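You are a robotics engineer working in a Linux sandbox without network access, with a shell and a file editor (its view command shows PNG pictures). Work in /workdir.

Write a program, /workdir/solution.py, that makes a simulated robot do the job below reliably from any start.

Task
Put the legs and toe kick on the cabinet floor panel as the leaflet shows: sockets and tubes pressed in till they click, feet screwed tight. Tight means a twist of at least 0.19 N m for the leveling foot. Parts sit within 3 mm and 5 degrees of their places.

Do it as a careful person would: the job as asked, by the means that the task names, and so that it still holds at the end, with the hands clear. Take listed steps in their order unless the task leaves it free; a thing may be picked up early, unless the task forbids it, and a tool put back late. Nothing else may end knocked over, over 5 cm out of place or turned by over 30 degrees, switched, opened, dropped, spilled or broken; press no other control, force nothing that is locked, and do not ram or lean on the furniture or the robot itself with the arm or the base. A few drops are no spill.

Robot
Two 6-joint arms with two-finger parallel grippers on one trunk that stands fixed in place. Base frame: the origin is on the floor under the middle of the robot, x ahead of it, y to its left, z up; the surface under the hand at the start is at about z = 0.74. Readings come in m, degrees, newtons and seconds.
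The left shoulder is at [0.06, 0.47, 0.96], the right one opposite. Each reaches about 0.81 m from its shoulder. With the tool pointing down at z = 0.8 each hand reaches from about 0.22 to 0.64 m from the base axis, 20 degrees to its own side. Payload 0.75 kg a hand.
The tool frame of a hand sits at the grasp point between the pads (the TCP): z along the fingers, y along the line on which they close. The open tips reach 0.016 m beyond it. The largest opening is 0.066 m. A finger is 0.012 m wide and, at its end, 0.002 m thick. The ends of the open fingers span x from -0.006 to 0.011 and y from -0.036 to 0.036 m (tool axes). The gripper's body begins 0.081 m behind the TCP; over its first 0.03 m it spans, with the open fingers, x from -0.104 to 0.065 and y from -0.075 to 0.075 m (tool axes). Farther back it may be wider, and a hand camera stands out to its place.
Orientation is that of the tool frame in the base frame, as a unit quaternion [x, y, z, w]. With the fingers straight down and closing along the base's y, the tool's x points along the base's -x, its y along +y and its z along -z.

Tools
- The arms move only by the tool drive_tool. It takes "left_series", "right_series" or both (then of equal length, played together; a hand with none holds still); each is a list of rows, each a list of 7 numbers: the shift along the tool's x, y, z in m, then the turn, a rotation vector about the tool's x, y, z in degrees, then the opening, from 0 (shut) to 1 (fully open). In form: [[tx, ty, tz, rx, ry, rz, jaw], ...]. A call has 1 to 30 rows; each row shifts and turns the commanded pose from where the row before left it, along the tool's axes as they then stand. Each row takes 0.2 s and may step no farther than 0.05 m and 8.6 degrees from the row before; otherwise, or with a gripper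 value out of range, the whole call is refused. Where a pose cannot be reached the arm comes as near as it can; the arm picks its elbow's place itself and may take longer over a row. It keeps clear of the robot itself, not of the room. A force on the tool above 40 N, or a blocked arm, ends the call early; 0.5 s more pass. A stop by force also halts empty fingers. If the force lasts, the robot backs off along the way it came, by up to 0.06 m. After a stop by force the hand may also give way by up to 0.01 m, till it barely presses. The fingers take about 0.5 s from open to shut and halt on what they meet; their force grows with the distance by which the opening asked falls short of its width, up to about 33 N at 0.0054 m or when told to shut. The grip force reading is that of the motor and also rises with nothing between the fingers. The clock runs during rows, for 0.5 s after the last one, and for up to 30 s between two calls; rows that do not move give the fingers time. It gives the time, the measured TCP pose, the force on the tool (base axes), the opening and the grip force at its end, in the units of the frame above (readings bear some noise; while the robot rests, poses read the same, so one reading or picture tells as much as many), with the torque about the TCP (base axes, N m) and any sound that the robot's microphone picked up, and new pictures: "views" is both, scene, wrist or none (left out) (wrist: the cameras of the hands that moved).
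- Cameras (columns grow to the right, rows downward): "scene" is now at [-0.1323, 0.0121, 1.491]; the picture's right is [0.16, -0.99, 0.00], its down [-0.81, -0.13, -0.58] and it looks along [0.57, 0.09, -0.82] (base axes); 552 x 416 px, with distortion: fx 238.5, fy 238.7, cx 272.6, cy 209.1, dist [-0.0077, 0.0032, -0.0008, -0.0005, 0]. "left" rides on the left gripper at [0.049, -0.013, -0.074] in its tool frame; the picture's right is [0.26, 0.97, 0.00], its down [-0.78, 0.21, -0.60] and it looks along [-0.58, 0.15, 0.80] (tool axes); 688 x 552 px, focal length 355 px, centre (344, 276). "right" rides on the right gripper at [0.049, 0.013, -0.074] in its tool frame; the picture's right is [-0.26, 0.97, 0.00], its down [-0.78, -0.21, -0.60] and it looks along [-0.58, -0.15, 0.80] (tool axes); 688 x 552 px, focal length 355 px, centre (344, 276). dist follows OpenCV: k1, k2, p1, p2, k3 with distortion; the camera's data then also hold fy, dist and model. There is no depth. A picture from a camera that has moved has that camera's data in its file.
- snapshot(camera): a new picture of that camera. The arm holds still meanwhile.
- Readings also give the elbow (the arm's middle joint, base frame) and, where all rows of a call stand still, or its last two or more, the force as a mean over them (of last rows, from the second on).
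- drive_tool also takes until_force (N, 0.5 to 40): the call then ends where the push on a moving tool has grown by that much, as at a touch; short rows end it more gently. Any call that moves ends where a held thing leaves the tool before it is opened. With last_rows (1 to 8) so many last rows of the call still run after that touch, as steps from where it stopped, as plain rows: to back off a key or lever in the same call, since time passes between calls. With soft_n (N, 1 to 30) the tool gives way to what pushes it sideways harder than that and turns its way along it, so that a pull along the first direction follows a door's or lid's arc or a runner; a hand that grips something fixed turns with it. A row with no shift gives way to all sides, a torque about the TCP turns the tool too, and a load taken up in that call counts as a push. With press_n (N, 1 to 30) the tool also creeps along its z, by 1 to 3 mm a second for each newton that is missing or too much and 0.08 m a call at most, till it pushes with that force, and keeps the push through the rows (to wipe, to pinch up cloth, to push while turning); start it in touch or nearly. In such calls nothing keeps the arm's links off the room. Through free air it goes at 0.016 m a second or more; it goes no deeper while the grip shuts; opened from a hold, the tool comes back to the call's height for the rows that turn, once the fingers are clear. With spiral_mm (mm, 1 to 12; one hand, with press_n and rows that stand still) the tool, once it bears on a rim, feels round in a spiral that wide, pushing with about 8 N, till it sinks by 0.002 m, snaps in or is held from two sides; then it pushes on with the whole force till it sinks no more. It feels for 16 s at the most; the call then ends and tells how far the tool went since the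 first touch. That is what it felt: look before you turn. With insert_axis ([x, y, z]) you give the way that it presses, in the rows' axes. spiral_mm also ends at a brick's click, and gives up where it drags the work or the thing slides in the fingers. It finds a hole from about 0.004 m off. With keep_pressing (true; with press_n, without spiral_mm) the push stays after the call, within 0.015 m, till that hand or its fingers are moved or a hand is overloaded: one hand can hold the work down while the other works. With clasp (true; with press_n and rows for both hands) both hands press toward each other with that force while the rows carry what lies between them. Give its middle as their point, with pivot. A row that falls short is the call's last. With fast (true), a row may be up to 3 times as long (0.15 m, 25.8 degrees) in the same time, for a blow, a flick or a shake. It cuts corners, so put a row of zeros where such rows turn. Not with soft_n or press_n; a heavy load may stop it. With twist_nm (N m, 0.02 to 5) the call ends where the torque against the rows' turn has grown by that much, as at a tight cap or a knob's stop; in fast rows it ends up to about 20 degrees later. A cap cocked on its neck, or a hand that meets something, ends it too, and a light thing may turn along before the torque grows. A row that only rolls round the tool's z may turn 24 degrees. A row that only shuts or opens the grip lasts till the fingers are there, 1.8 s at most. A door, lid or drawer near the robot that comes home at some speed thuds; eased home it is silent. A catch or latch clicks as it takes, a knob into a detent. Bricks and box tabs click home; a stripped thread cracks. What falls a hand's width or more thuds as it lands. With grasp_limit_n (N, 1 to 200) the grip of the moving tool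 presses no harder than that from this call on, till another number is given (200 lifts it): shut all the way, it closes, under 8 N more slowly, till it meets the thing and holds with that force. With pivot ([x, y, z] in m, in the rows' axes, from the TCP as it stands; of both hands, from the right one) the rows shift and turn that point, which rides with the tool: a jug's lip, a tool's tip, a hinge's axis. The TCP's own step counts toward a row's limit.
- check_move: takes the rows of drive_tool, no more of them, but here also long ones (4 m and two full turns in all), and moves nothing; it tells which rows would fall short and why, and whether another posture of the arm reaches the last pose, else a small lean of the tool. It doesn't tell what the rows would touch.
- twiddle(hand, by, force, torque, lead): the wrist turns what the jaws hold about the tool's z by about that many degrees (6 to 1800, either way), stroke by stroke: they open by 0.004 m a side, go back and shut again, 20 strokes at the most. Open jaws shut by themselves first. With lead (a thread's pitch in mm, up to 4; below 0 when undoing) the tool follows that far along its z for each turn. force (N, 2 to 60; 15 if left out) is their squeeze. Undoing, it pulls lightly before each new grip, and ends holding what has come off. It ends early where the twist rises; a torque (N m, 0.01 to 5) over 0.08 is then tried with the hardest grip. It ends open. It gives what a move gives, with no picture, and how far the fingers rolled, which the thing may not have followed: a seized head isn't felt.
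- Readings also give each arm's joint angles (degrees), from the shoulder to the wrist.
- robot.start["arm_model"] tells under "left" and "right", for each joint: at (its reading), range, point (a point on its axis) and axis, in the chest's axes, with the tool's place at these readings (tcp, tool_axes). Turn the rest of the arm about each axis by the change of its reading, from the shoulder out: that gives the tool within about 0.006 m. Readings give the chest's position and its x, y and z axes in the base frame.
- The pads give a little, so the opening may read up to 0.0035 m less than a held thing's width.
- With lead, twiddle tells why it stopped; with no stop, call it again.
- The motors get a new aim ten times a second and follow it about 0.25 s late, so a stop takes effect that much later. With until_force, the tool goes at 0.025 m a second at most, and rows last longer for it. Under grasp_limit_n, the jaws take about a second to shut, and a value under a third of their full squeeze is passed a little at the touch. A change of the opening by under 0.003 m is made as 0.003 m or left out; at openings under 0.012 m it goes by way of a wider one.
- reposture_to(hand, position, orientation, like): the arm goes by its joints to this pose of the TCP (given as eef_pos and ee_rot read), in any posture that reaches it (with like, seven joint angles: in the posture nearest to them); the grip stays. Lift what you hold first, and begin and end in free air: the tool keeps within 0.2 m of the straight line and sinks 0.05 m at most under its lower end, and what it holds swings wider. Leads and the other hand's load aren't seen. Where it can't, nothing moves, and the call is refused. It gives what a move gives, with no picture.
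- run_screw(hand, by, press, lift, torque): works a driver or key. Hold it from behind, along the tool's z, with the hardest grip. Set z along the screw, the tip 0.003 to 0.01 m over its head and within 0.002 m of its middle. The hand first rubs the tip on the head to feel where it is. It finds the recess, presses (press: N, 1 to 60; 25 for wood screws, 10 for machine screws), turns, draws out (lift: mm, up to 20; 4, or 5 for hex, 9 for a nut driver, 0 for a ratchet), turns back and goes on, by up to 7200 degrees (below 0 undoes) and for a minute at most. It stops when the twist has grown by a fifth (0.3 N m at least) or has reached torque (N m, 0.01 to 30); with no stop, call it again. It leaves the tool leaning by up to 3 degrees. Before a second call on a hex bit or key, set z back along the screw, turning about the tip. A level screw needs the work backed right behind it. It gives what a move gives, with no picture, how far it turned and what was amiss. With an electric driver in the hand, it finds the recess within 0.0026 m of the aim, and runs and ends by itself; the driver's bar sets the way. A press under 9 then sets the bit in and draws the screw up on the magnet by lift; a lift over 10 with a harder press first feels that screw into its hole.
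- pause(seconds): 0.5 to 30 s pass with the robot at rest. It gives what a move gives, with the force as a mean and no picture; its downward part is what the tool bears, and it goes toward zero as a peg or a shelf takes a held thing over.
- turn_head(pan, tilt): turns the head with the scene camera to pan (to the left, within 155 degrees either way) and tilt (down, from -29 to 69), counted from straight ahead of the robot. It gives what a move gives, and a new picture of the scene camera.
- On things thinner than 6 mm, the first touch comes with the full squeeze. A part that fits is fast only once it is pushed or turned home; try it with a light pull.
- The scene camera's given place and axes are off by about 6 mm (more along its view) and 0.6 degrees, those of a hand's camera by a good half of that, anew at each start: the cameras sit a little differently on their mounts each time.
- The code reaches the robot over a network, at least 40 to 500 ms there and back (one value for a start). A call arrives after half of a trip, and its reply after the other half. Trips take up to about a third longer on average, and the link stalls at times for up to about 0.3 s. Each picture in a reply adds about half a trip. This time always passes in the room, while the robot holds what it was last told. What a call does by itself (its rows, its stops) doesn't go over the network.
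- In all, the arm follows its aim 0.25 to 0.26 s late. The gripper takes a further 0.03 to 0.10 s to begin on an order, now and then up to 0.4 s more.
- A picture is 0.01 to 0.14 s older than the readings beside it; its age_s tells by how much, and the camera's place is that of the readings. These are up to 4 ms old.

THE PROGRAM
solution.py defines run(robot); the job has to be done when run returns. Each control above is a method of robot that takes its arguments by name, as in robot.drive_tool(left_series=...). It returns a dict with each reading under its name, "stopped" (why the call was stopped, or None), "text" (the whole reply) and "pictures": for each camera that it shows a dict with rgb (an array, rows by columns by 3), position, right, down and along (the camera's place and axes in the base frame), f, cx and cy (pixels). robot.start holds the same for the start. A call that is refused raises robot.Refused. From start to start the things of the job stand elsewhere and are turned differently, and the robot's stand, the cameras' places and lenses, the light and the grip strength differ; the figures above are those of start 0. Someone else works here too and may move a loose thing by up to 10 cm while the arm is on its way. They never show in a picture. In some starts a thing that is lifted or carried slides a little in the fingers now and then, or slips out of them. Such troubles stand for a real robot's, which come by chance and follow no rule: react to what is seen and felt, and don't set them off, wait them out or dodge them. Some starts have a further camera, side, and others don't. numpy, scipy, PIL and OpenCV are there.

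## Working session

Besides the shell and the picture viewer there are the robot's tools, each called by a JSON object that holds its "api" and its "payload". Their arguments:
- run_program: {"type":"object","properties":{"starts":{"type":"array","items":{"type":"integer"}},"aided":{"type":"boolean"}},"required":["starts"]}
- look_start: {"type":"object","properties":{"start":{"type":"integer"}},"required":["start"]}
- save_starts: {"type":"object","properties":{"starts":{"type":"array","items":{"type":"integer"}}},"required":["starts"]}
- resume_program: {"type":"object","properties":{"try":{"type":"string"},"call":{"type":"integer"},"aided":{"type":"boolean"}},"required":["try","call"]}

Start 0 reads:
time: 0.0
left_eef_pos: [0.4387, 0.397, 1.0715]
left_ee_rot: [0.001, 1.0, 0.003, -0.01]
left_ft_force: [0.0, 0.0, 1.2]
left_wrist_torque: [0.01, 0.01, 0.0]
left_finger_gap: 0.0661
left_grasp_force: 0.0
left_joint angles: [10.9, 6.0, 0.0, 80.3, 0.0, 94.9, 10.8]
left_elbow: [0.1491, 0.453, 1.252]
right_eef_pos: [0.2856, -0.0372, 1.0569]
right_ee_rot: [-0.003, 1.0, -0.009, -0.005]
right_ft_force: [-0.8, 0.5, 0.0]
right_wrist_torque: [0.0, 0.02, 0.0]
right_finger_gap: 0.0661
right_grasp_force: 0.0
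right_joint angles: [62.5, 29.4, 0.0, 48.2, 0.0, 103.6, 62.1]
right_elbow: [0.152, -0.293, 1.1918]
chest position: [0.0, -0.0, 0.9601]
chest axes: [[1.0, 0.0, 0.0], [0.0, 1.0, 0.0], [0.0, 0.0, 1.0]]
head pan, tilt: [9.2, 54.8]
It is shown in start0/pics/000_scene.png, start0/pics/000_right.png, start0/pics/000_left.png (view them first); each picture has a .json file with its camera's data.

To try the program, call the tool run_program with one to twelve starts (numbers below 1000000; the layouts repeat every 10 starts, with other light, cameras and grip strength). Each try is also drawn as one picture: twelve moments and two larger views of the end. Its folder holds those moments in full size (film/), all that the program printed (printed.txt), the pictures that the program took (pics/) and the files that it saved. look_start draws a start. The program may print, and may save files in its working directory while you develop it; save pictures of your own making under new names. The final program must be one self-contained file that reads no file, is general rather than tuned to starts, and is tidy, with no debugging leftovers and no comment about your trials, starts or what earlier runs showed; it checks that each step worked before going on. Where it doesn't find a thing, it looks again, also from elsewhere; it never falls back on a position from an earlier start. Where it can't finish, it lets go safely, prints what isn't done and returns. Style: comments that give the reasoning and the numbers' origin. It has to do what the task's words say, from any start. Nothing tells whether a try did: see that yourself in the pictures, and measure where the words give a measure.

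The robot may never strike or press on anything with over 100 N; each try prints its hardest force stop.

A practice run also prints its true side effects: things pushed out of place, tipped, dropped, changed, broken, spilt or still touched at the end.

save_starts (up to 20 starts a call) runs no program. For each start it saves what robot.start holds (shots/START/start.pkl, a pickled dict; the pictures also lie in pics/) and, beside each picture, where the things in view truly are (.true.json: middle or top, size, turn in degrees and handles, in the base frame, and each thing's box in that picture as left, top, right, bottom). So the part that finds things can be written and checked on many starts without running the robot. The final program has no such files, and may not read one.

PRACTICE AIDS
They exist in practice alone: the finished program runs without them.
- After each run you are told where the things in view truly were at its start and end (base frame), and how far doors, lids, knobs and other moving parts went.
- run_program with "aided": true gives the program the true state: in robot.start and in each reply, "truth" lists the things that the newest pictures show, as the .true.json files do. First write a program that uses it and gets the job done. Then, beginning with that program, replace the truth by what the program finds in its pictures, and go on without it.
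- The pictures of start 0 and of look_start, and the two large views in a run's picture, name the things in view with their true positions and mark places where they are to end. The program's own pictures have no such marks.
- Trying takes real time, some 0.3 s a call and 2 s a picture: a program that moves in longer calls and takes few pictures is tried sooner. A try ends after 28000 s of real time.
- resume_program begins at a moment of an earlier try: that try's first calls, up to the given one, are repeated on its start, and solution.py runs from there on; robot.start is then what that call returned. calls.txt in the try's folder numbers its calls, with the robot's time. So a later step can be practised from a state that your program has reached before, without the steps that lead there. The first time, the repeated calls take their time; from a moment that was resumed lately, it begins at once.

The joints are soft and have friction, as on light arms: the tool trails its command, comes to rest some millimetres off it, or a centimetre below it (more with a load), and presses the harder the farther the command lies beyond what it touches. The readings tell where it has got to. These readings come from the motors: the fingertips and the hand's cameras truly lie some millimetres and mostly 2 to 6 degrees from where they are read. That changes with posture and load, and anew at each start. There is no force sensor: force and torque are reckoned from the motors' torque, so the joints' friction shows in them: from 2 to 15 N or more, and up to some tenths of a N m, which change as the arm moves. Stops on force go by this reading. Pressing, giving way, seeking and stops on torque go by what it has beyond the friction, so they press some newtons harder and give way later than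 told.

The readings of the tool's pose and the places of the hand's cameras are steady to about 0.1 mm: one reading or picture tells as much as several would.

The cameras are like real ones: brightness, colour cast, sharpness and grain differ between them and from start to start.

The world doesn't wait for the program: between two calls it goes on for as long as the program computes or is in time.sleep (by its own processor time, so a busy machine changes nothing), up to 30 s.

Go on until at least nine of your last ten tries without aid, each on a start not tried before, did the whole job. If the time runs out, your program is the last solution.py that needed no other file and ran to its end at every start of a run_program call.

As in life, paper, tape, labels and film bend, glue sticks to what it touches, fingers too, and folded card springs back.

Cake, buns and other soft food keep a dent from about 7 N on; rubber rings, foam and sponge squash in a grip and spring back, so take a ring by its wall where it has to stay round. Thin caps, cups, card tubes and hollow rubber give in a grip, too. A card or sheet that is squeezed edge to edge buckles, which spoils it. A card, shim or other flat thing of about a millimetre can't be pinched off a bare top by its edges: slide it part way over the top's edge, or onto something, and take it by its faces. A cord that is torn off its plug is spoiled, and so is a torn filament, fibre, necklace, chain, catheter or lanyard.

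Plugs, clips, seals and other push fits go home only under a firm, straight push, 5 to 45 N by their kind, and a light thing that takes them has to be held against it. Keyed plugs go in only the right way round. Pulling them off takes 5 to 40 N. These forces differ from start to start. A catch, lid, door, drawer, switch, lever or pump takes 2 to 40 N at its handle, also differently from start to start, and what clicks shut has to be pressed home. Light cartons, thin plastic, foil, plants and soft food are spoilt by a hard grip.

```bash
cd /workdir; ls -laR . | head -50; for f in start0/pics/*.json; do echo $f; cat $f; echo; done; nproc; free -g; python3 -c "import cv2, scipy, numpy, sys; print(cv2.__version__, scipy.__version__, numpy.__version__, sys.version)"
```

```text
.:
total 16
drwxr-xr-x  4 agent agent 4096 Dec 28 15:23 .
drwxr-xr-x 22 root  root  4096 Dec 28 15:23 ..
drwxr-xr-x  2 agent agent 4096 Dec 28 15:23 pics
drwxr-xr-x  3 agent agent 4096 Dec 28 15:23 start0

./pics:
total 8
drwxr-xr-x 2 agent agent 4096 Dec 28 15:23 .
drwxr-xr-x 4 agent agent 4096 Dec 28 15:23 ..

./start0:
total 12
drwxr-xr-x 3 agent agent 4096 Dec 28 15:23 .
drwxr-xr-x 4 agent agent 4096 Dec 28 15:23 ..
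drwxr-xr-x 2 agent agent 4096 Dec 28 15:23 pics

./start0/pics:
total 1336
drwxr-xr-x 2 agent agent   4096 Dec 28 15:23 .
drwxr-xr-x 3 agent agent   4096 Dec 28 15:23 ..
-rw-r--r-- 1 agent agent    198 Jan  1  1970 000_left.json
-rw-r--r-- 1 agent agent 488675 Jan  1  1970 000_left.png
-rw-r--r-- 1 agent agent    199 Jan  1  1970 000_right.json
-rw-r--r-- 1 agent agent 495045 Jan  1  1970 000_right.png
-rw-r--r-- 1 agent agent    278 Jan  1  1970 000_scene.json
-rw-r--r-- 1 agent agent 356757 Jan  1  1970 000_scene.png
start0/pics/000_left.json
{"position": [0.3922, 0.3842, 1.1456], "right": [-0.2551, 0.9669, 0.0096], "down": [0.7887, 0.2024, 0.5804], "along": [0.5593, 0.1556, -0.8142], "f": 355.3, "cx": 344.0, "cy": 276.0, "age_s": 0.076}
start0/pics/000_right.json
{"position": [0.2373, -0.0232, 1.1309], "right": [0.2497, 0.9681, -0.0216], "down": [0.7835, -0.1888, 0.592], "along": [0.569, -0.1648, -0.8057], "f": 355.3, "cx": 344.0, "cy": 276.0, "age_s": 0.097}
start0/pics/000_scene.json
{"position": [-0.1323, 0.0121, 1.491], "right": [0.1604, -0.9871, 0.0], "down": [-0.8066, -0.1311, -0.5764], "along": [0.5689, 0.0924, -0.8172], "f": 238.5, "cx": 272.6, "cy": 209.1, "fy": 238.7, "dist": [-0.0077, 0.0032, -0.0008, -0.0005, 0], "model": "radial", "age_s": 0.097}
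2
               total        used        free      shared  buff/cache   available
Mem:               3           0           3           0           0           3
Swap:              0           0           0
4.12.0 1.16.1 2.3.5 3.13.15 (main, Aug  5 2026, 12:25:43) [GCC 15.3.0]
```

View /workdir/start0/pics/000_scene.png

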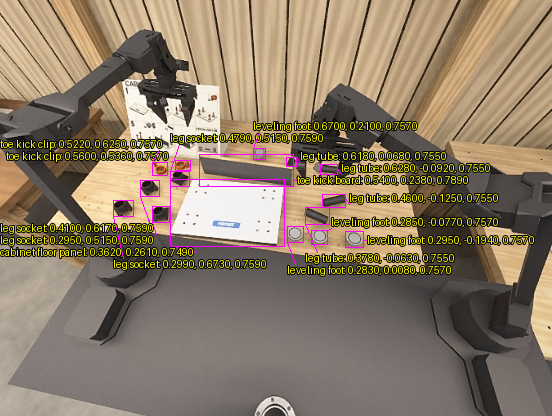

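View /workdir/start0/pics/000_right.png

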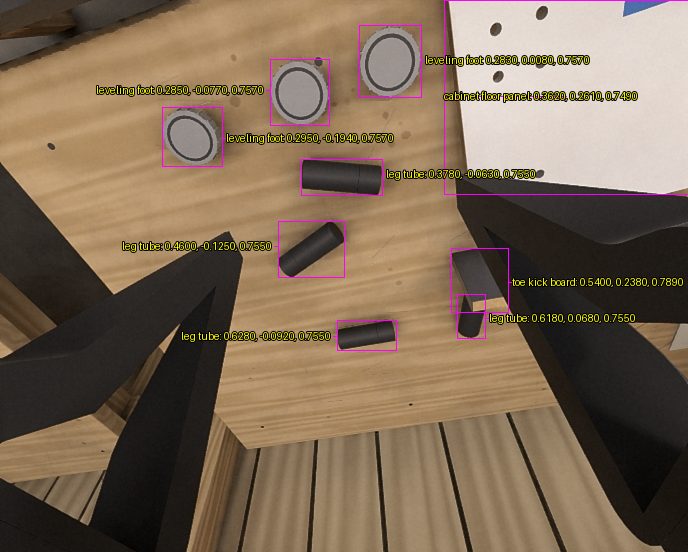

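View /workdir/start0/pics/000_left.png

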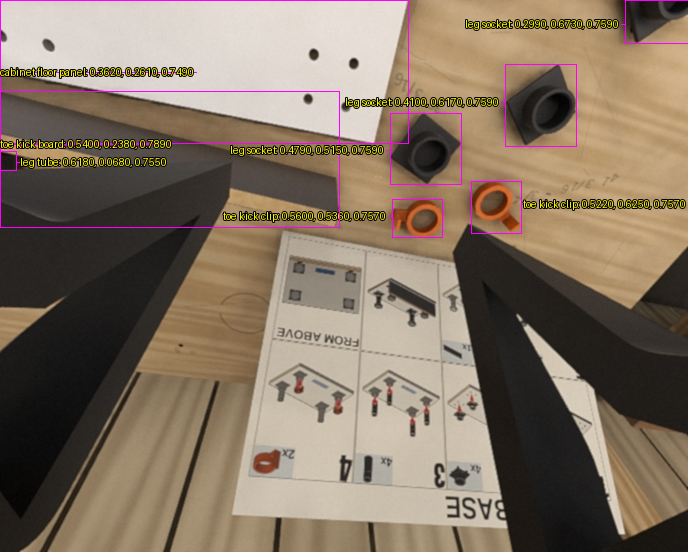

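{"api": "save_starts", "payload": {"starts": [0,1,2,3,4,5,6,7,8,9,10,11,12,13,14,15,16,17,18,19]}}

```text
shots/0: start.pkl, pics/000_scene.true.json, pics/000_right.true.json, pics/000_left.true.json
shots/1: start.pkl, pics/000_scene.true.json, pics/000_right.true.json, pics/000_left.true.json
shots/2: start.pkl, pics/000_scene.true.json, pics/000_right.true.json, pics/000_left.true.json
shots/3: start.pkl, pics/000_scene.true.json, pics/000_right.true.json, pics/000_left.true.json
shots/4: start.pkl, pics/000_scene.true.json, pics/000_right.true.json, pics/000_left.true.json
shots/5: start.pkl, pics/000_scene.true.json, pics/000_right.true.json, pics/000_left.true.json
shots/6: start.pkl, pics/000_scene.true.json, pics/000_right.true.json, pics/000_left.true.json
shots/7: start.pkl, pics/000_scene.true.json, pics/000_right.true.json, pics/000_left.true.json
shots/8: start.pkl, pics/000_scene.true.json, pics/000_right.true.json, pics/000_left.true.json
shots/9: start.pkl, pics/000_scene.true.json, pics/000_right.true.json, pics/000_left.true.json
shots/10: start.pkl, pics/000_scene.true.json, pics/000_right.true.json, pics/000_left.true.json
shots/11: start.pkl, pics/000_scene.true.json, pics/000_right.true.json, pics/000_left.true.json
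shots/12: start.pkl, pics/000_scene.true.json, pics/000_right.true.json, pics/000_left.true.json
shots/13: start.pkl, pics/000_scene.true.json, pics/000_right.true.json, pics/000_left.true.json
shots/14: start.pkl, pics/000_scene.true.json, pics/000_right.true.json, pics/000_left.true.json
shots/15: start.pkl, pics/000_scene.true.json, pics/000_right.true.json, pics/000_left.true.json
shots/16: start.pkl, pics/000_scene.true.json, pics/000_right.true.json, pics/000_left.true.json
shots/17: start.pkl, pics/000_scene.true.json, pics/000_right.true.json, pics/000_left.true.json
shots/18: start.pkl, pics/000_scene.true.json, pics/000_right.true.json, pics/000_left.true.json
shots/19: start.pkl, pics/000_scene.true.json, pics/000_right.true.json, pics/000_left.true.json
```

```bash
cd /workdir; ls -R shots/0 shots/1 shots/2; cat shots/0/pics/000_scene.true.json; python3 -c "
import pickle,pprint,numpy as np
np.set_printoptions(threshold=20)
s=pickle.load(open('shots/0/start.pkl','rb'))
pprint.pprint(s,width=200)
"; which gcc g++ cc clang; pip list 2>/dev/null
```

```text
shots/0:
pics
start.pkl

shots/0/pics:
000_left.json
000_left.png
000_left.true.json
000_right.json
000_right.png
000_right.true.json
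000_scene.json
000_scene.png
000_scene.true.json

shots/1:
pics
start.pkl

shots/1/pics:
000_left.json
000_left.png
000_left.true.json
000_right.json
000_right.png
000_right.true.json
000_scene.json
000_scene.png
000_scene.true.json

shots/2:
pics
start.pkl

shots/2/pics:
000_left.json
000_left.png
000_left.true.json
000_right.json
000_right.png
000_right.true.json
000_scene.json
000_scene.png
000_scene.true.json
{"time_s": 0.0, "things": [{"name": "cabinet floor panel", "centre": [0.362, 0.261, 0.749], "size": [0.38, 0.26, 0.018], "yaw": -87.0, "tilt": 0, "foot_top_z": [0.74, 0.758], "box": [170, 179, 284, 246]}, {"name": "toe kick clip", "centre": [0.56, 0.536, 0.757], "size": [0.044, 0.059, 0.034], "yaw": 7.0, "tilt": 0, "foot_top_z": [0.74, 0.774], "box": [175, 160, 190, 170]}, {"name": "toe kick clip", "centre": [0.522, 0.625, 0.757], "size": [0.044, 0.059, 0.034], "yaw": 150.0, "tilt": 0, "foot_top_z": [0.74, 0.774], "box": [152, 162, 167, 175]}, {"name": "toe kick board", "centre": [0.54, 0.238, 0.789], "size": [0.38, 0.025, 0.098], "yaw": -92.0, "tilt": 0, "foot_top_z": [0.74, 0.838], "box": [199, 154, 293, 186]}, {"name": "leg socket", "centre": [0.41, 0.617, 0.759], "size": [0.056, 0.056, 0.039], "yaw": 141.0, "tilt": 0, "foot_top_z": [0.74, 0.779], "box": [140, 180, 159, 196]}, {"name": "leg tube", "centre": [0.46, -0.125, 0.755], "size": [0.032, 0.031, 0.085], "yaw": 24.0, "tilt": 90, "foot_top_z": [0.74, 0.771], "box": [322, 194, 345, 207]}, {"name": "leveling foot", "centre": [0.285, -0.077, 0.757], "size": [0.052, 0.051, 0.034], "yaw": -24.0, "tilt": 0, "foot_top_z": [0.74, 0.774], "box": [311, 230, 327, 244]}, {"name": "leg socket", "centre": [0.479, 0.515, 0.759], "size": [0.056, 0.056, 0.039], "yaw": -111.0, "tilt": 0, "foot_top_z": [0.74, 0.779], "box":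 [170, 171, 189, 186]}, {"name": "leg tube", "centre": [0.378, -0.063, 0.755], "size": [0.032, 0.031, 0.085], "yaw": 160.0, "tilt": 90, "foot_top_z": [0.74, 0.771], "box": [305, 207, 329, 224]}, {"name": "leveling foot", "centre": [0.295, -0.194, 0.757], "size": [0.052, 0.051, 0.034], "yaw": -67.0, "tilt": 0, "foot_top_z": [0.74, 0.774], "box": [345, 231, 363, 247]}, {"name": "leg socket", "centre": [0.295, 0.515, 0.759], "size": [0.056, 0.056, 0.039], "yaw": -70.0, "tilt": 0, "foot_top_z": [0.74, 0.779], "box": [152, 206, 169, 222]}, {"name": "leg tube", "centre": [0.618, 0.068, 0.755], "size": [0.032, 0.031, 0.085], "yaw": -102.0, "tilt": 90, "foot_top_z": [0.74, 0.771], "box": [286, 157, 296, 166]}, {"name": "leveling foot", "centre": [0.67, 0.21, 0.757], "size": [0.052, 0.051, 0.034], "yaw": 82.0, "tilt": 0, "foot_top_z": [0.74, 0.774], "box": [253, 148, 265, 159]}, {"name": "leg socket", "centre": [0.299, 0.673, 0.759], "size": [0.056, 0.056, 0.039], "yaw": -129.0, "tilt": 0, "foot_top_z": [0.74, 0.779], "box": [113, 200, 133, 216]}, {"name": "leg tube", "centre": [0.628, -0.092, 0.755], "size": [0.032, 0.031, 0.085], "yaw": 179.0, "tilt": 90, "foot_top_z": [0.74, 0.771], "box": [320, 164, 337, 174]}, {"name": "leveling foot", "centre": [0.283, 0.008, 0.757], "size": [0.052, 0.051, 0.034], "yaw": -122.0, "tilt": 0, "foot_top_z": [0.74, 0.774], "box": [287, 226, 303, 242]}]}{'arm_model': {'left': {'at': [10.92, 6.03, 0.0, 80.32, -0.04, 94.92, 10.77],
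                        'axis': [[0.0, 0.0, -1.0], [0.1894, 0.9819, 0.0], [0.0, 0.0, 0.0], [0.1894, 0.9819, 0.0], [-0.9799, 0.189, -0.0636], [0.1894, 0.9819, 0.0007], [0.0216, -0.0049, 0.9998]],
                        'point': [[0.06, 0.47, -0.048], [0.06, 0.47, 0.0], [0.06, 0.47, 0.0], [0.1491, 0.4528, 0.2921], [0.3451, 0.415, 0.3048], [0.4431, 0.3961, 0.3112], [0.4408, 0.3966, 0.2065]],
                        'range': [[-175.0, 175.0], [-104.0, 70.0], [0.0, 0.0], [2.0, 178.0], [-175.0, 175.0], [-105.0, 126.0], [-175.0, 175.0]],
                        'slides': [False, False, False, False, False, False, False],
                        'tcp': [0.4388, 0.3971, 0.1115],
                        'tool_axes': [[-0.9998, 0.0017, 0.0208], [0.0018, 1.0, 0.0049], [-0.0208, 0.0049, -0.9998]]},
               'right': {'at': [62.45, 29.39, 0.0, 48.24, 0.03, 103.61, 62.13],
                         'axis': [[0.0, 0.0, 1.0], [-0.8866, 0.4625, 0.0], [0.0, 0.0, 0.0], [-0.8866, 0.4625, 0.0], [0.4517, 0.8661, 0.2142], [-0.8867, 0.4624, 0.0006], [-0.0106, -0.019, -0.9998]],
                         'point': [[0.06, -0.47, -0.0481],
                                   [0.06, -0.47, 0.0],
                                   [0.06, -0.47, 0.0],
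                                   [0.1521, -0.2935, 0.2322],
                                   [0.2424, -0.1202, 0.275],
                                   [0.2876, -0.0336, 0.2964],
                                   [0.2865, -0.0356, 0.1917]],
                         'range': [[-175.0, 175.0], [-104.0, 70.0], [0.0, 0.0], [2.0, 178.0], [-175.0, 175.0], [-105.0, 126.0], [-175.0, 175.0]],
                         'slides': [False, False, False, False, False, False, False],
                         'tcp': [0.2856, -0.0374, 0.0967],
                         'tool_axes': [[-0.9999, -0.005, 0.0099], [-0.0051, 0.9998, -0.0189], [-0.0098, -0.019, -0.9998]]}},
 'chest axes': [[1.0, 0.0, 0.0], [0.0, 1.0, 0.0], [0.0, 0.0, 1.0]],
 'chest position': [0.0, -0.0, 0.9601],
 'head pan, tilt': [9.2, 54.8],
 'left_ee_rot': [0.001, 1.0, 0.003, -0.01],
 'left_eef_pos': [0.4387, 0.397, 1.0715],
 'left_elbow': [0.1491, 0.453, 1.252],
 'left_finger_gap': 0.0661,
 'left_ft_force': [0.0, 0.0, 1.2],
 'left_grasp_force': 0.0,
 'left_joint angles': [10.9, 6.0, 0.0, 80.3, 0.0, 94.9, 10.8],
 'left_wrist_torque': [0.01, 0.01, 0.0],
 'pictures': {'left': {'age_s': 0.076,
                       'along': array([ 0.5593,  0.1556, -0.8142]),
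                       'cx': 344.0,
                       'cy': 276.0,
                       'down': array([0.7887, 0.2024, 0.5804]),
                       'f': 355.3,
                       'position': array([0.3922, 0.3842, 1.1456]),
                       'rgb': array([[[203, 194, 188],
        [211, 202, 196],
        [213, 205, 199],
        ...,
        [ 13,  12,  12],
        [ 12,  11,  11],
        [ 11,  10,  11]],

       [[210, 201, 196],
        [215, 206, 199],
        [217, 208, 202],
        ...,
        [ 11,  10,  10],
        [ 12,  10,  10],
        [ 12,  12,  12]],

       [[216, 207, 201],
        [216, 208, 201],
        [218, 208, 202],
        ...,
        [ 10,   9,   8],
        [ 11,  10,   9],
        [ 14,  12,  12]],

       ...,

       [[ 34,  31,  27],
        [ 34,  30,  26],
        [ 34,  30,  25],
        ...,
        [ 29,  24,  22],
        [ 29,  24,  22],
        [ 26,  23,  20]],

       [[ 34,  30,  26],
        [ 34,  30,  25],
        [ 33,  29,  24],
        ...,
        [ 27,  23,  20],
        [ 28,  22,  20],
        [ 26,  21,  20]],

       [[ 35,  30,  25],
        [ 34,  29,  24],
        [ 31,  27,  22],
        ...,
        [ 26,  22,  20],
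        [ 25,  21,  18],
        [ 25,  21,  19]]], shape=(552, 688, 3), dtype=uint8),
                       'right': array([-0.2551,  0.9669,  0.0096])},
              'right': {'age_s': 0.097,
                        'along': array([ 0.569 , -0.1648, -0.8057]),
                        'cx': 344.0,
                        'cy': 276.0,
                        'down': array([ 0.7835, -0.1888,  0.592 ]),
                        'f': 355.3,
                        'position': array([ 0.2373, -0.0232,  1.1309]),
                        'rgb': array([[[ 68,  64,  62],
        [ 70,  64,  63],
        [ 66,  61,  60],
        ...,
        [221, 208, 201],
        [221, 209, 202],
        [218, 206, 200]],

       [[ 72,  65,  64],
        [ 67,  63,  62],
        [ 67,  63,  60],
        ...,
        [220, 208, 201],
        [223, 209, 202],
        [221, 209, 202]],

       [[ 71,  64,  64],
        [ 69,  63,  63],
        [ 70,  66,  63],
        ...,
        [220, 208, 200],
        [221, 208, 200],
        [224, 212, 204]],

       ...,

       [[ 27,  26,  23],
        [ 30,  27,  24],
        [ 30,  27,  23],
        ...,
        [ 27,  23,  17],
        [ 27,  23,  17],
        [ 39,  35,  32]],

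       [[ 28,  24,  22],
        [ 29,  24,  22],
        [ 30,  26,  23],
        ...,
        [ 27,  22,  16],
        [ 26,  21,  14],
        [ 28,  24,  20]],

       [[ 29,  24,  22],
        [ 29,  25,  23],
        [ 28,  27,  24],
        ...,
        [ 27,  19,  14],
        [ 24,  20,  13],
        [ 24,  20,  14]]], shape=(552, 688, 3), dtype=uint8),
                        'right': array([ 0.2497,  0.9681, -0.0216])},
              'scene': {'age_s': 0.097,
                        'along': array([ 0.5689,  0.0924, -0.8172]),
                        'cx': 272.6,
                        'cy': 209.1,
                        'dist': array([-0.0077,  0.0032, -0.0008, -0.0005,  0.    ]),
                        'down': array([-0.8066, -0.1311, -0.5764]),
                        'f': 238.5,
                        'fy': 238.7,
                        'model': 'radial',
                        'position': array([-0.1323,  0.0121,  1.491 ]),
                        'rgb': array([[[209, 181, 147],
        [216, 190, 155],
        [217, 191, 155],
        ...,
        [191, 165, 132],
        [191, 164, 131],
        [186, 160, 127]],

       [[202, 175, 139],
        [210, 183, 147],
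        [215, 188, 152],
        ...,
        [187, 162, 130],
        [186, 160, 128],
        [180, 154, 122]],

       [[199, 173, 137],
        [204, 177, 142],
        [211, 184, 148],
        ...,
        [185, 160, 128],
        [182, 156, 124],
        [178, 153, 121]],

       ...,

       [[183, 173, 159],
        [183, 172, 158],
        [181, 170, 157],
        ...,
        [104,  99,  97],
        [108, 101,  99],
        [107, 100,  99]],

       [[182, 171, 157],
        [182, 171, 157],
        [179, 169, 156],
        ...,
        [105, 100,  97],
        [108, 101, 100],
        [108, 102, 101]],

       [[179, 169, 156],
        [178, 167, 154],
        [178, 169, 156],
        ...,
        [107, 101,  99],
        [105, 100,  97],
        [105,  99,  97]]], shape=(416, 552, 3), dtype=uint8),
                        'right': array([ 0.1604, -0.9871,  0.    ])}},
 'right_ee_rot': [-0.003, 1.0, -0.009, -0.005],
 'right_eef_pos': [0.2856, -0.0372, 1.0569],
 'right_elbow': [0.152, -0.293, 1.1918],
 'right_finger_gap': 0.0661,
 'right_ft_force': [-0.8, 0.5, 0.0],
 'right_grasp_force': 0.0,
 'right_joint angles': [62.5, 29.4, 0.0, 48.2, 0.0, 103.6, 62.1],
 'right_wrist_torque': [0.0, 0.02, 0.0],
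 'stopped': None,
 'text': 'time: 0.0\n'
         'left_eef_pos: [0.4387, 0.397, 1.0715]\n'
         'left_ee_rot: [0.001, 1.0, 0.003, -0.01]\n'
         'left_ft_force: [0.0, 0.0, 1.2]\n'
         'left_wrist_torque: [0.01, 0.01, 0.0]\n'
         'left_finger_gap: 0.0661\n'
         'left_grasp_force: 0.0\n'
         'left_joint angles: [10.9, 6.0, 0.0, 80.3, 0.0, 94.9, 10.8]\n'
         'left_elbow: [0.1491, 0.453, 1.252]\n'
         'right_eef_pos: [0.2856, -0.0372, 1.0569]\n'
         'right_ee_rot: [-0.003, 1.0, -0.009, -0.005]\n'
         'right_ft_force: [-0.8, 0.5, 0.0]\n'
         'right_wrist_torque: [0.0, 0.02, 0.0]\n'
         'right_finger_gap: 0.0661\n'
         'right_grasp_force: 0.0\n'
         'right_joint angles: [62.5, 29.4, 0.0, 48.2, 0.0, 103.6, 62.1]\n'
         'right_elbow: [0.152, -0.293, 1.1918]\n'
         'chest position: [0.0, -0.0, 0.9601]\n'
         'chest axes: [[1.0, 0.0, 0.0], [0.0, 1.0, 0.0], [0.0, 0.0, 1.0]]\n'
         'head pan, tilt: [9.2, 54.8]',
 'time': 0.0}which: no gcc in (/usr/local/sbin:/usr/local/bin:/usr/sbin:/usr/bin:/sbin:/bin)
which: no g++ in (/usr/local/sbin:/usr/local/bin:/usr/sbin:/usr/bin:/sbin:/bin)
which: no cc in (/usr/local/sbin:/usr/local/bin:/usr/sbin:/usr/bin:/sbin:/bin)
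which: no clang in (/usr/local/sbin:/usr/local/bin:/usr/sbin:/usr/bin:/sbin:/bin)
```

```bash
cd /workdir; mkdir -p tools v; cat > tools/mont.py <<'E'
import sys,cv2,numpy as np
def mont(files,out,cols=3,scale=1.0,crop=None):
    ims=[]
    for f in files:
        im=cv2.imread(f) if isinstance(f,str) else f
        if crop: im=im[crop[1]:crop[3],crop[0]:crop[2]]
        im=cv2.resize(im,None,fx=scale,fy=scale,interpolation=cv2.INTER_CUBIC if scale>1 else cv2.INTER_AREA)
        if isinstance(f,str): cv2.putText(im,f[-28:],(3,14),0,0.45,(0,255,255),1)
        ims.append(im)
    h=max(i.shape[0] for i in ims);w=max(i.shape[1] for i in ims)
    rows=(len(ims)+cols-1)//cols
    M=np.zeros((rows*h,cols*w,3),np.uint8)
    for k,i in enumerate(ims): M[k//cols*h:k//cols*h+i.shape[0],k%cols*w:k%cols*w+i.shape[1]]=i
    cv2.imwrite(out,M)
if __name__=='__main__':
    mont(sys.argv[4:],sys.argv[1],int(sys.argv[2]),float(sys.argv[3]))
E
python3 -c "
import sys;sys.path.insert(0,'tools')
from mont import *
mont([f'shots/{i}/pics/000_scene.png' for i in range(10)],'v/a.png',4,0.9)
"; ls shots/*/pics/*side*; python3 -c "
import json
for s in range(20):
    T={}
    for c in ['scene','left','right']:
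        for t in json.load(open(f'shots/{s}/pics/000_{c}.true.json'))['things']: T[(t['name'],tuple(t['centre']))]=t
    print('---',s,len(T))
    if s<11:
      for k in sorted(T): t=T[k]; print('  ',t['name'],t['centre'],t['size'],t['yaw'],t['tilt'])
"
```

```text
--- 0 16
   cabinet floor panel [0.362, 0.261, 0.749] [0.38, 0.26, 0.018] -87.0 0
   leg socket [0.295, 0.515, 0.759] [0.056, 0.056, 0.039] -70.0 0
   leg socket [0.299, 0.673, 0.759] [0.056, 0.056, 0.039] -129.0 0
   leg socket [0.41, 0.617, 0.759] [0.056, 0.056, 0.039] 141.0 0
   leg socket [0.479, 0.515, 0.759] [0.056, 0.056, 0.039] -111.0 0
   leg tube [0.378, -0.063, 0.755] [0.032, 0.031, 0.085] 160.0 90
   leg tube [0.46, -0.125, 0.755] [0.032, 0.031, 0.085] 24.0 90
   leg tube [0.618, 0.068, 0.755] [0.032, 0.031, 0.085] -102.0 90
   leg tube [0.628, -0.092, 0.755] [0.032, 0.031, 0.085] 179.0 90
   leveling foot [0.283, 0.008, 0.757] [0.052, 0.051, 0.034] -122.0 0
   leveling foot [0.285, -0.077, 0.757] [0.052, 0.051, 0.034] -24.0 0
   leveling foot [0.295, -0.194, 0.757] [0.052, 0.051, 0.034] -67.0 0
   leveling foot [0.67, 0.21, 0.757] [0.052, 0.051, 0.034] 82.0 0
   toe kick board [0.54, 0.238, 0.789] [0.38, 0.025, 0.098] -92.0 0
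   toe kick clip [0.522, 0.625, 0.757] [0.044, 0.059, 0.034] 150.0 0
   toe kick clip [0.56, 0.536, 0.757] [0.044, 0.059, 0.034] 7.0 0
--- 1 16
   cabinet floor panel [0.425, 0.2, 0.749] [0.38, 0.26, 0.018] -90.0 0
   leg socket [0.296, 0.552, 0.759] [0.056, 0.056, 0.039] -86.0 0
   leg socket [0.325, 0.688, 0.759] [0.056, 0.056, 0.039] 153.0 0
   leg socket [0.445, 0.597, 0.759] [0.056, 0.056, 0.039] 78.0 0
   leg socket [0.56, 0.485, 0.759] [0.056, 0.056, 0.039] 61.0 0
   leg tube [0.324, -0.242, 0.755] [0.032, 0.031, 0.085] -22.0 90
   leg tube [0.335, -0.078, 0.755] [0.032, 0.031, 0.085] 76.0 90
   leg tube [0.425, -0.141, 0.755] [0.032, 0.031, 0.085] -96.0 90
   leg tube [0.57, -0.279, 0.755] [0.032, 0.031, 0.085] -113.0 90
   leveling foot [0.407, -0.239, 0.757] [0.052, 0.051, 0.034] 152.0 0
   leveling foot [0.533, -0.077, 0.757] [0.052, 0.051, 0.034] 31.0 0
   leveling foot [0.537, -0.167, 0.757] [0.052, 0.051, 0.034] -157.0 0
   leveling foot [0.639, -0.138, 0.757] [0.052, 0.051, 0.034] -89.0 0
   toe kick board [0.642, 0.173, 0.789] [0.38, 0.025, 0.098] -100.0 0
   toe kick clip [0.309, 0.465, 0.757] [0.044, 0.059, 0.034] -108.0 0
   toe kick clip [0.41, 0.454, 0.757] [0.044, 0.059, 0.034] -57.0 0
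--- 2 16
   cabinet floor panel [0.416, 0.133, 0.749] [0.38, 0.26, 0.018] -92.0 0
   leg socket [0.299, 0.483, 0.759] [0.056, 0.056, 0.039] 61.0 0
   leg socket [0.322, 0.388, 0.759] [0.056, 0.056, 0.039] -13.0 0
   leg socket [0.477, 0.469, 0.759] [0.056, 0.056, 0.039] 83.0 0
   leg socket [0.561, 0.485, 0.759] [0.056, 0.056, 0.039] 168.0 0
   leg tube [0.467, -0.268, 0.755] [0.032, 0.031, 0.085] 58.0 90
   leg tube [0.599, -0.349, 0.755] [0.032, 0.031, 0.085] -107.0 90
   leg tube [0.636, -0.047, 0.755] [0.032, 0.031, 0.085] -104.0 90
   leg tube [0.675, -0.247, 0.755] [0.032, 0.031, 0.085] -21.0 90
   leveling foot [0.311, -0.202, 0.757] [0.052, 0.051, 0.034] -27.0 0
   leveling foot [0.412, -0.125, 0.757] [0.052, 0.051, 0.034] -76.0 0
   leveling foot [0.545, -0.162, 0.757] [0.052, 0.051, 0.034] -128.0 0
   leveling foot [0.634, -0.142, 0.757] [0.052, 0.051, 0.034] 113.0 0
   toe kick board [0.613, 0.223, 0.789] [0.38, 0.025, 0.098] -84.0 0
   toe kick clip [0.385, 0.479, 0.757] [0.044, 0.059, 0.034] -2.0 0
   toe kick clip [0.434, 0.601, 0.757] [0.044, 0.059, 0.034] -79.0 0
--- 3 16
   cabinet floor panel [0.406, 0.228, 0.749] [0.38, 0.26, 0.018] -91.0 0
   leg socket [0.293, 0.652, 0.759] [0.056, 0.056, 0.039] -78.0 0
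   leg socket [0.333, 0.523, 0.759] [0.056, 0.056, 0.039] -90.0 0
   leg socket [0.42, 0.593, 0.759] [0.056, 0.056, 0.039] -107.0 0
   leg socket [0.429, 0.504, 0.759] [0.056, 0.056, 0.039] -153.0 0
   leg tube [0.312, -0.285, 0.755] [0.032, 0.031, 0.085] 59.0 90
   leg tube [0.387, -0.009, 0.755] [0.032, 0.031, 0.085] 85.0 90
   leg tube [0.445, -0.251, 0.755] [0.032, 0.031, 0.085] 69.0 90
   leg tube [0.466, -0.126, 0.755] [0.032, 0.031, 0.085] -178.0 90
   leveling foot [0.352, -0.11, 0.757] [0.052, 0.051, 0.034] -99.0 0
   leveling foot [0.534, -0.025, 0.757] [0.052, 0.051, 0.034] 161.0 0
   leveling foot [0.614, -0.238, 0.757] [0.052, 0.051, 0.034] 110.0 0
   leveling foot [0.623, -0.119, 0.757] [0.052, 0.051, 0.034] -153.0 0
   toe kick board [0.636, 0.148, 0.789] [0.38, 0.025, 0.098] -98.0 0
   toe kick clip [0.587, 0.463, 0.757] [0.044, 0.059, 0.034] -3.0 0
   toe kick clip [0.587, 0.629, 0.757] [0.044, 0.059, 0.034] -155.0 0
--- 4 16
   cabinet floor panel [0.419, 0.224, 0.749] [0.38, 0.26, 0.018] -91.0 0
   leg socket [0.294, 0.499, 0.759] [0.056, 0.056, 0.039] 173.0 0
   leg socket [0.367, 0.686, 0.759] [0.056, 0.056, 0.039] 164.0 0
   leg socket [0.385, 0.468, 0.759] [0.056, 0.056, 0.039] 170.0 0
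   leg socket [0.492, 0.5, 0.759] [0.056, 0.056, 0.039] 173.0 0
   leg tube [0.317, -0.077, 0.755] [0.032, 0.031, 0.085] 1.0 90
   leg tube [0.391, -0.293, 0.755] [0.032, 0.031, 0.085] -84.0 90
   leg tube [0.398, -0.106, 0.755] [0.032, 0.031, 0.085] 71.0 90
   leg tube [0.567, -0.157, 0.755] [0.032, 0.031, 0.085] 52.0 90
   leveling foot [0.375, -0.191, 0.757] [0.052, 0.051, 0.034] -173.0 0
   leveling foot [0.438, -0.028, 0.757] [0.052, 0.051, 0.034] 90.0 0
   leveling foot [0.574, -0.244, 0.757] [0.052, 0.051, 0.034] -3.0 0
   leveling foot [0.673, -0.181, 0.757] [0.052, 0.051, 0.034] 78.0 0
   toe kick board [0.659, 0.174, 0.789] [0.38, 0.025, 0.098] 88.0 0
   toe kick clip [0.476, 0.654, 0.757] [0.044, 0.059, 0.034] -71.0 0
   toe kick clip [0.584, 0.487, 0.757] [0.044, 0.059, 0.034] 70.0 0
--- 5 16
   cabinet floor panel [0.425, 0.1, 0.749] [0.38, 0.26, 0.018] -90.0 0
   leg socket [0.328, 0.37, 0.759] [0.056, 0.056, 0.039] -160.0 0
   leg socket [0.392, 0.608, 0.759] [0.056, 0.056, 0.039] 96.0 0
   leg socket [0.405, 0.459, 0.759] [0.056, 0.056, 0.039] -68.0 0
   leg socket [0.538, 0.415, 0.759] [0.056, 0.056, 0.039] 1.0 0
   leg tube [0.351, -0.337, 0.755] [0.032, 0.031, 0.085] 103.0 90
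   leg tube [0.351, -0.124, 0.755] [0.032, 0.031, 0.085] 80.0 90
   leg tube [0.355, -0.179, 0.755] [0.032, 0.031, 0.085] -111.0 90
   leg tube [0.462, -0.247, 0.755] [0.032, 0.031, 0.085] -152.0 90
   leveling foot [0.331, -0.25, 0.757] [0.052, 0.051, 0.034] -71.0 0
   leveling foot [0.513, -0.374, 0.757] [0.052, 0.051, 0.034] 39.0 0
   leveling foot [0.554, -0.2, 0.757] [0.052, 0.051, 0.034] -149.0 0
   leveling foot [0.656, -0.146, 0.757] [0.052, 0.051, 0.034] -42.0 0
   toe kick board [0.601, 0.1, 0.789] [0.38, 0.025, 0.098] -90.0 0
   toe kick clip [0.505, 0.495, 0.757] [0.044, 0.059, 0.034] -78.0 0
   toe kick clip [0.679, 0.096, 0.757] [0.044, 0.059, 0.034] 115.0 0
--- 6 16
   cabinet floor panel [0.421, 0.151, 0.749] [0.38, 0.26, 0.018] -90.0 0
   leg socket [0.314, 0.436, 0.759] [0.056, 0.056, 0.039] -130.0 0
   leg socket [0.333, 0.639, 0.759] [0.056, 0.056, 0.039] -50.0 0
   leg socket [0.413, 0.535, 0.759] [0.056, 0.056, 0.039] -50.0 0
   leg socket [0.443, 0.417, 0.759] [0.056, 0.056, 0.039] -61.0 0
   leg tube [0.333, -0.282, 0.755] [0.032, 0.031, 0.085] 124.0 90
   leg tube [0.38, -0.198, 0.755] [0.032, 0.031, 0.085] 87.0 90
   leg tube [0.409, -0.282, 0.755] [0.032, 0.031, 0.085] -41.0 90
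   leg tube [0.53, -0.3, 0.755] [0.032, 0.031, 0.085] -68.0 90
   leveling foot [0.405, -0.103, 0.757] [0.052, 0.051, 0.034] 130.0 0
   leveling foot [0.48, -0.218, 0.757] [0.052, 0.051, 0.034] -121.0 0
   leveling foot [0.519, -0.093, 0.757] [0.052, 0.051, 0.034] 87.0 0
   leveling foot [0.579, -0.177, 0.757] [0.052, 0.051, 0.034] 161.0 0
   toe kick board [0.651, 0.098, 0.789] [0.38, 0.025, 0.098] 105.0 0
   toe kick clip [0.505, 0.579, 0.757] [0.044, 0.059, 0.034] 149.0 0
   toe kick clip [0.557, 0.438, 0.757] [0.044, 0.059, 0.034] -74.0 0
--- 7 16
   cabinet floor panel [0.425, 0.2, 0.749] [0.38, 0.26, 0.018] -90.0 0
   leg socket [0.329, 0.517, 0.759] [0.056, 0.056, 0.039] -111.0 0
   leg socket [0.419, 0.536, 0.759] [0.056, 0.056, 0.039] 160.0 0
   leg socket [0.455, 0.656, 0.759] [0.056, 0.056, 0.039] 33.0 0
   leg socket [0.658, 0.601, 0.759] [0.056, 0.056, 0.039] 92.0 0
   leg tube [0.334, -0.148, 0.755] [0.032, 0.031, 0.085] 131.0 90
   leg tube [0.389, -0.041, 0.755] [0.032, 0.031, 0.085] 137.0 90
   leg tube [0.521, -0.127, 0.755] [0.032, 0.031, 0.085] 158.0 90
   leg tube [0.62, 0.054, 0.755] [0.032, 0.031, 0.085] -120.0 90
   leveling foot [0.366, -0.238, 0.757] [0.052, 0.051, 0.034] -143.0 0
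   leveling foot [0.493, -0.291, 0.757] [0.052, 0.051, 0.034] -84.0 0
   leveling foot [0.5, -0.036, 0.757] [0.052, 0.051, 0.034] 89.0 0
   leveling foot [0.669, -0.175, 0.757] [0.052, 0.051, 0.034] 119.0 0
   toe kick board [0.691, 0.175, 0.789] [0.38, 0.025, 0.098] -88.0 0
   toe kick clip [0.516, 0.547, 0.757] [0.044, 0.059, 0.034] 170.0 0
   toe kick clip [0.61, 0.52, 0.757] [0.044, 0.059, 0.034] 58.0 0
--- 8 16
   cabinet floor panel [0.356, 0.166, 0.749] [0.38, 0.26, 0.018] -92.0 0
   leg socket [0.312, 0.412, 0.759] [0.056, 0.056, 0.039] -110.0 0
   leg socket [0.359, 0.526, 0.759] [0.056, 0.056, 0.039] 109.0 0
   leg socket [0.406, 0.412, 0.759] [0.056, 0.056, 0.039] 111.0 0
   leg socket [0.487, 0.572, 0.759] [0.056, 0.056, 0.039] 107.0 0
   leg tube [0.449, -0.072, 0.755] [0.032, 0.031, 0.085] -107.0 90
   leg tube [0.515, -0.268, 0.755] [0.032, 0.031, 0.085] 96.0 90
   leg tube [0.576, -0.173, 0.755] [0.032, 0.031, 0.085] -143.0 90
   leg tube [0.664, 0.066, 0.755] [0.032, 0.031, 0.085] 133.0 90
   leveling foot [0.285, -0.135, 0.757] [0.052, 0.051, 0.034] 11.0 0
   leveling foot [0.3, -0.298, 0.757] [0.052, 0.051, 0.034] -117.0 0
   leveling foot [0.459, -0.167, 0.757] [0.052, 0.051, 0.034] -66.0 0
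   leveling foot [0.51, -0.34, 0.757] [0.052, 0.051, 0.034] 158.0 0
   toe kick board [0.54, 0.154, 0.789] [0.38, 0.025, 0.098] -89.0 0
   toe kick clip [0.254, 0.49, 0.757] [0.044, 0.059, 0.034] 86.0 0
   toe kick clip [0.515, 0.488, 0.757] [0.044, 0.059, 0.034] 120.0 0
--- 9 16
   cabinet floor panel [0.357, 0.36, 0.749] [0.38, 0.26, 0.018] -89.0 0
   leg socket [0.256, 0.727, 0.759] [0.056, 0.056, 0.039] -57.0 0
   leg socket [0.433, 0.8, 0.759] [0.056, 0.056, 0.039] 70.0 0
   leg socket [0.468, 0.698, 0.759] [0.056, 0.056, 0.039] -83.0 0
   leg socket [0.482, 0.615, 0.759] [0.056, 0.056, 0.039] 85.0 0
   leg tube [0.324, 0.039, 0.755] [0.032, 0.031, 0.085] 46.0 90
   leg tube [0.43, 0.107, 0.755] [0.032, 0.031, 0.085] -101.0 90
   leg tube [0.576, -0.033, 0.755] [0.032, 0.031, 0.085] -91.0 90
   leg tube [0.669, 0.045, 0.755] [0.032, 0.031, 0.085] 80.0 90
   leveling foot [0.445, -0.067, 0.757] [0.052, 0.051, 0.034] 15.0 0
   leveling foot [0.56, -0.136, 0.757] [0.052, 0.051, 0.034] 1.0 0
   leveling foot [0.627, 0.126, 0.757] [0.052, 0.051, 0.034] 165.0 0
   leveling foot [0.643, 0.329, 0.757] [0.052, 0.051, 0.034] -57.0 0
   toe kick board [0.53, 0.251, 0.789] [0.38, 0.025, 0.098] -90.0 0
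   toe kick clip [0.373, 0.682, 0.757] [0.044, 0.059, 0.034] -22.0 0
   toe kick clip [0.568, 0.667, 0.757] [0.044, 0.059, 0.034] 0.0 0
--- 10 16
   cabinet floor panel [0.362, 0.261, 0.749] [0.38, 0.26, 0.018] -87.0 0
   leg socket [0.295, 0.515, 0.759] [0.056, 0.056, 0.039] -70.0 0
   leg socket [0.299, 0.673, 0.759] [0.056, 0.056, 0.039] -129.0 0
   leg socket [0.41, 0.617, 0.759] [0.056, 0.056, 0.039] 141.0 0
   leg socket [0.479, 0.515, 0.759] [0.056, 0.056, 0.039] -111.0 0
   leg tube [0.378, -0.063, 0.755] [0.032, 0.031, 0.085] 160.0 90
   leg tube [0.46, -0.125, 0.755] [0.032, 0.031, 0.085] 24.0 90
   leg tube [0.618, 0.068, 0.755] [0.032, 0.031, 0.085] -102.0 90
   leg tube [0.628, -0.092, 0.755] [0.032, 0.031, 0.085] 179.0 90
   leveling foot [0.283, 0.008, 0.757] [0.052, 0.051, 0.034] -122.0 0
   leveling foot [0.285, -0.077, 0.757] [0.052, 0.051, 0.034] -24.0 0
   leveling foot [0.295, -0.194, 0.757] [0.052, 0.051, 0.034] -67.0 0
   leveling foot [0.67, 0.21, 0.757] [0.052, 0.051, 0.034] 82.0 0
   toe kick board [0.54, 0.238, 0.789] [0.38, 0.025, 0.098] -92.0 0
   toe kick clip [0.522, 0.625, 0.757] [0.044, 0.059, 0.034] 150.0 0
   toe kick clip [0.56, 0.536, 0.757] [0.044, 0.059, 0.034] 7.0 0
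--- 11 16
--- 12 16
--- 13 16
--- 14 16
--- 15 16
--- 16 16
--- 17 16
--- 18 16
--- 19 16ls: cannot access 'shots/*/pics/*side*': No such file or directory
```

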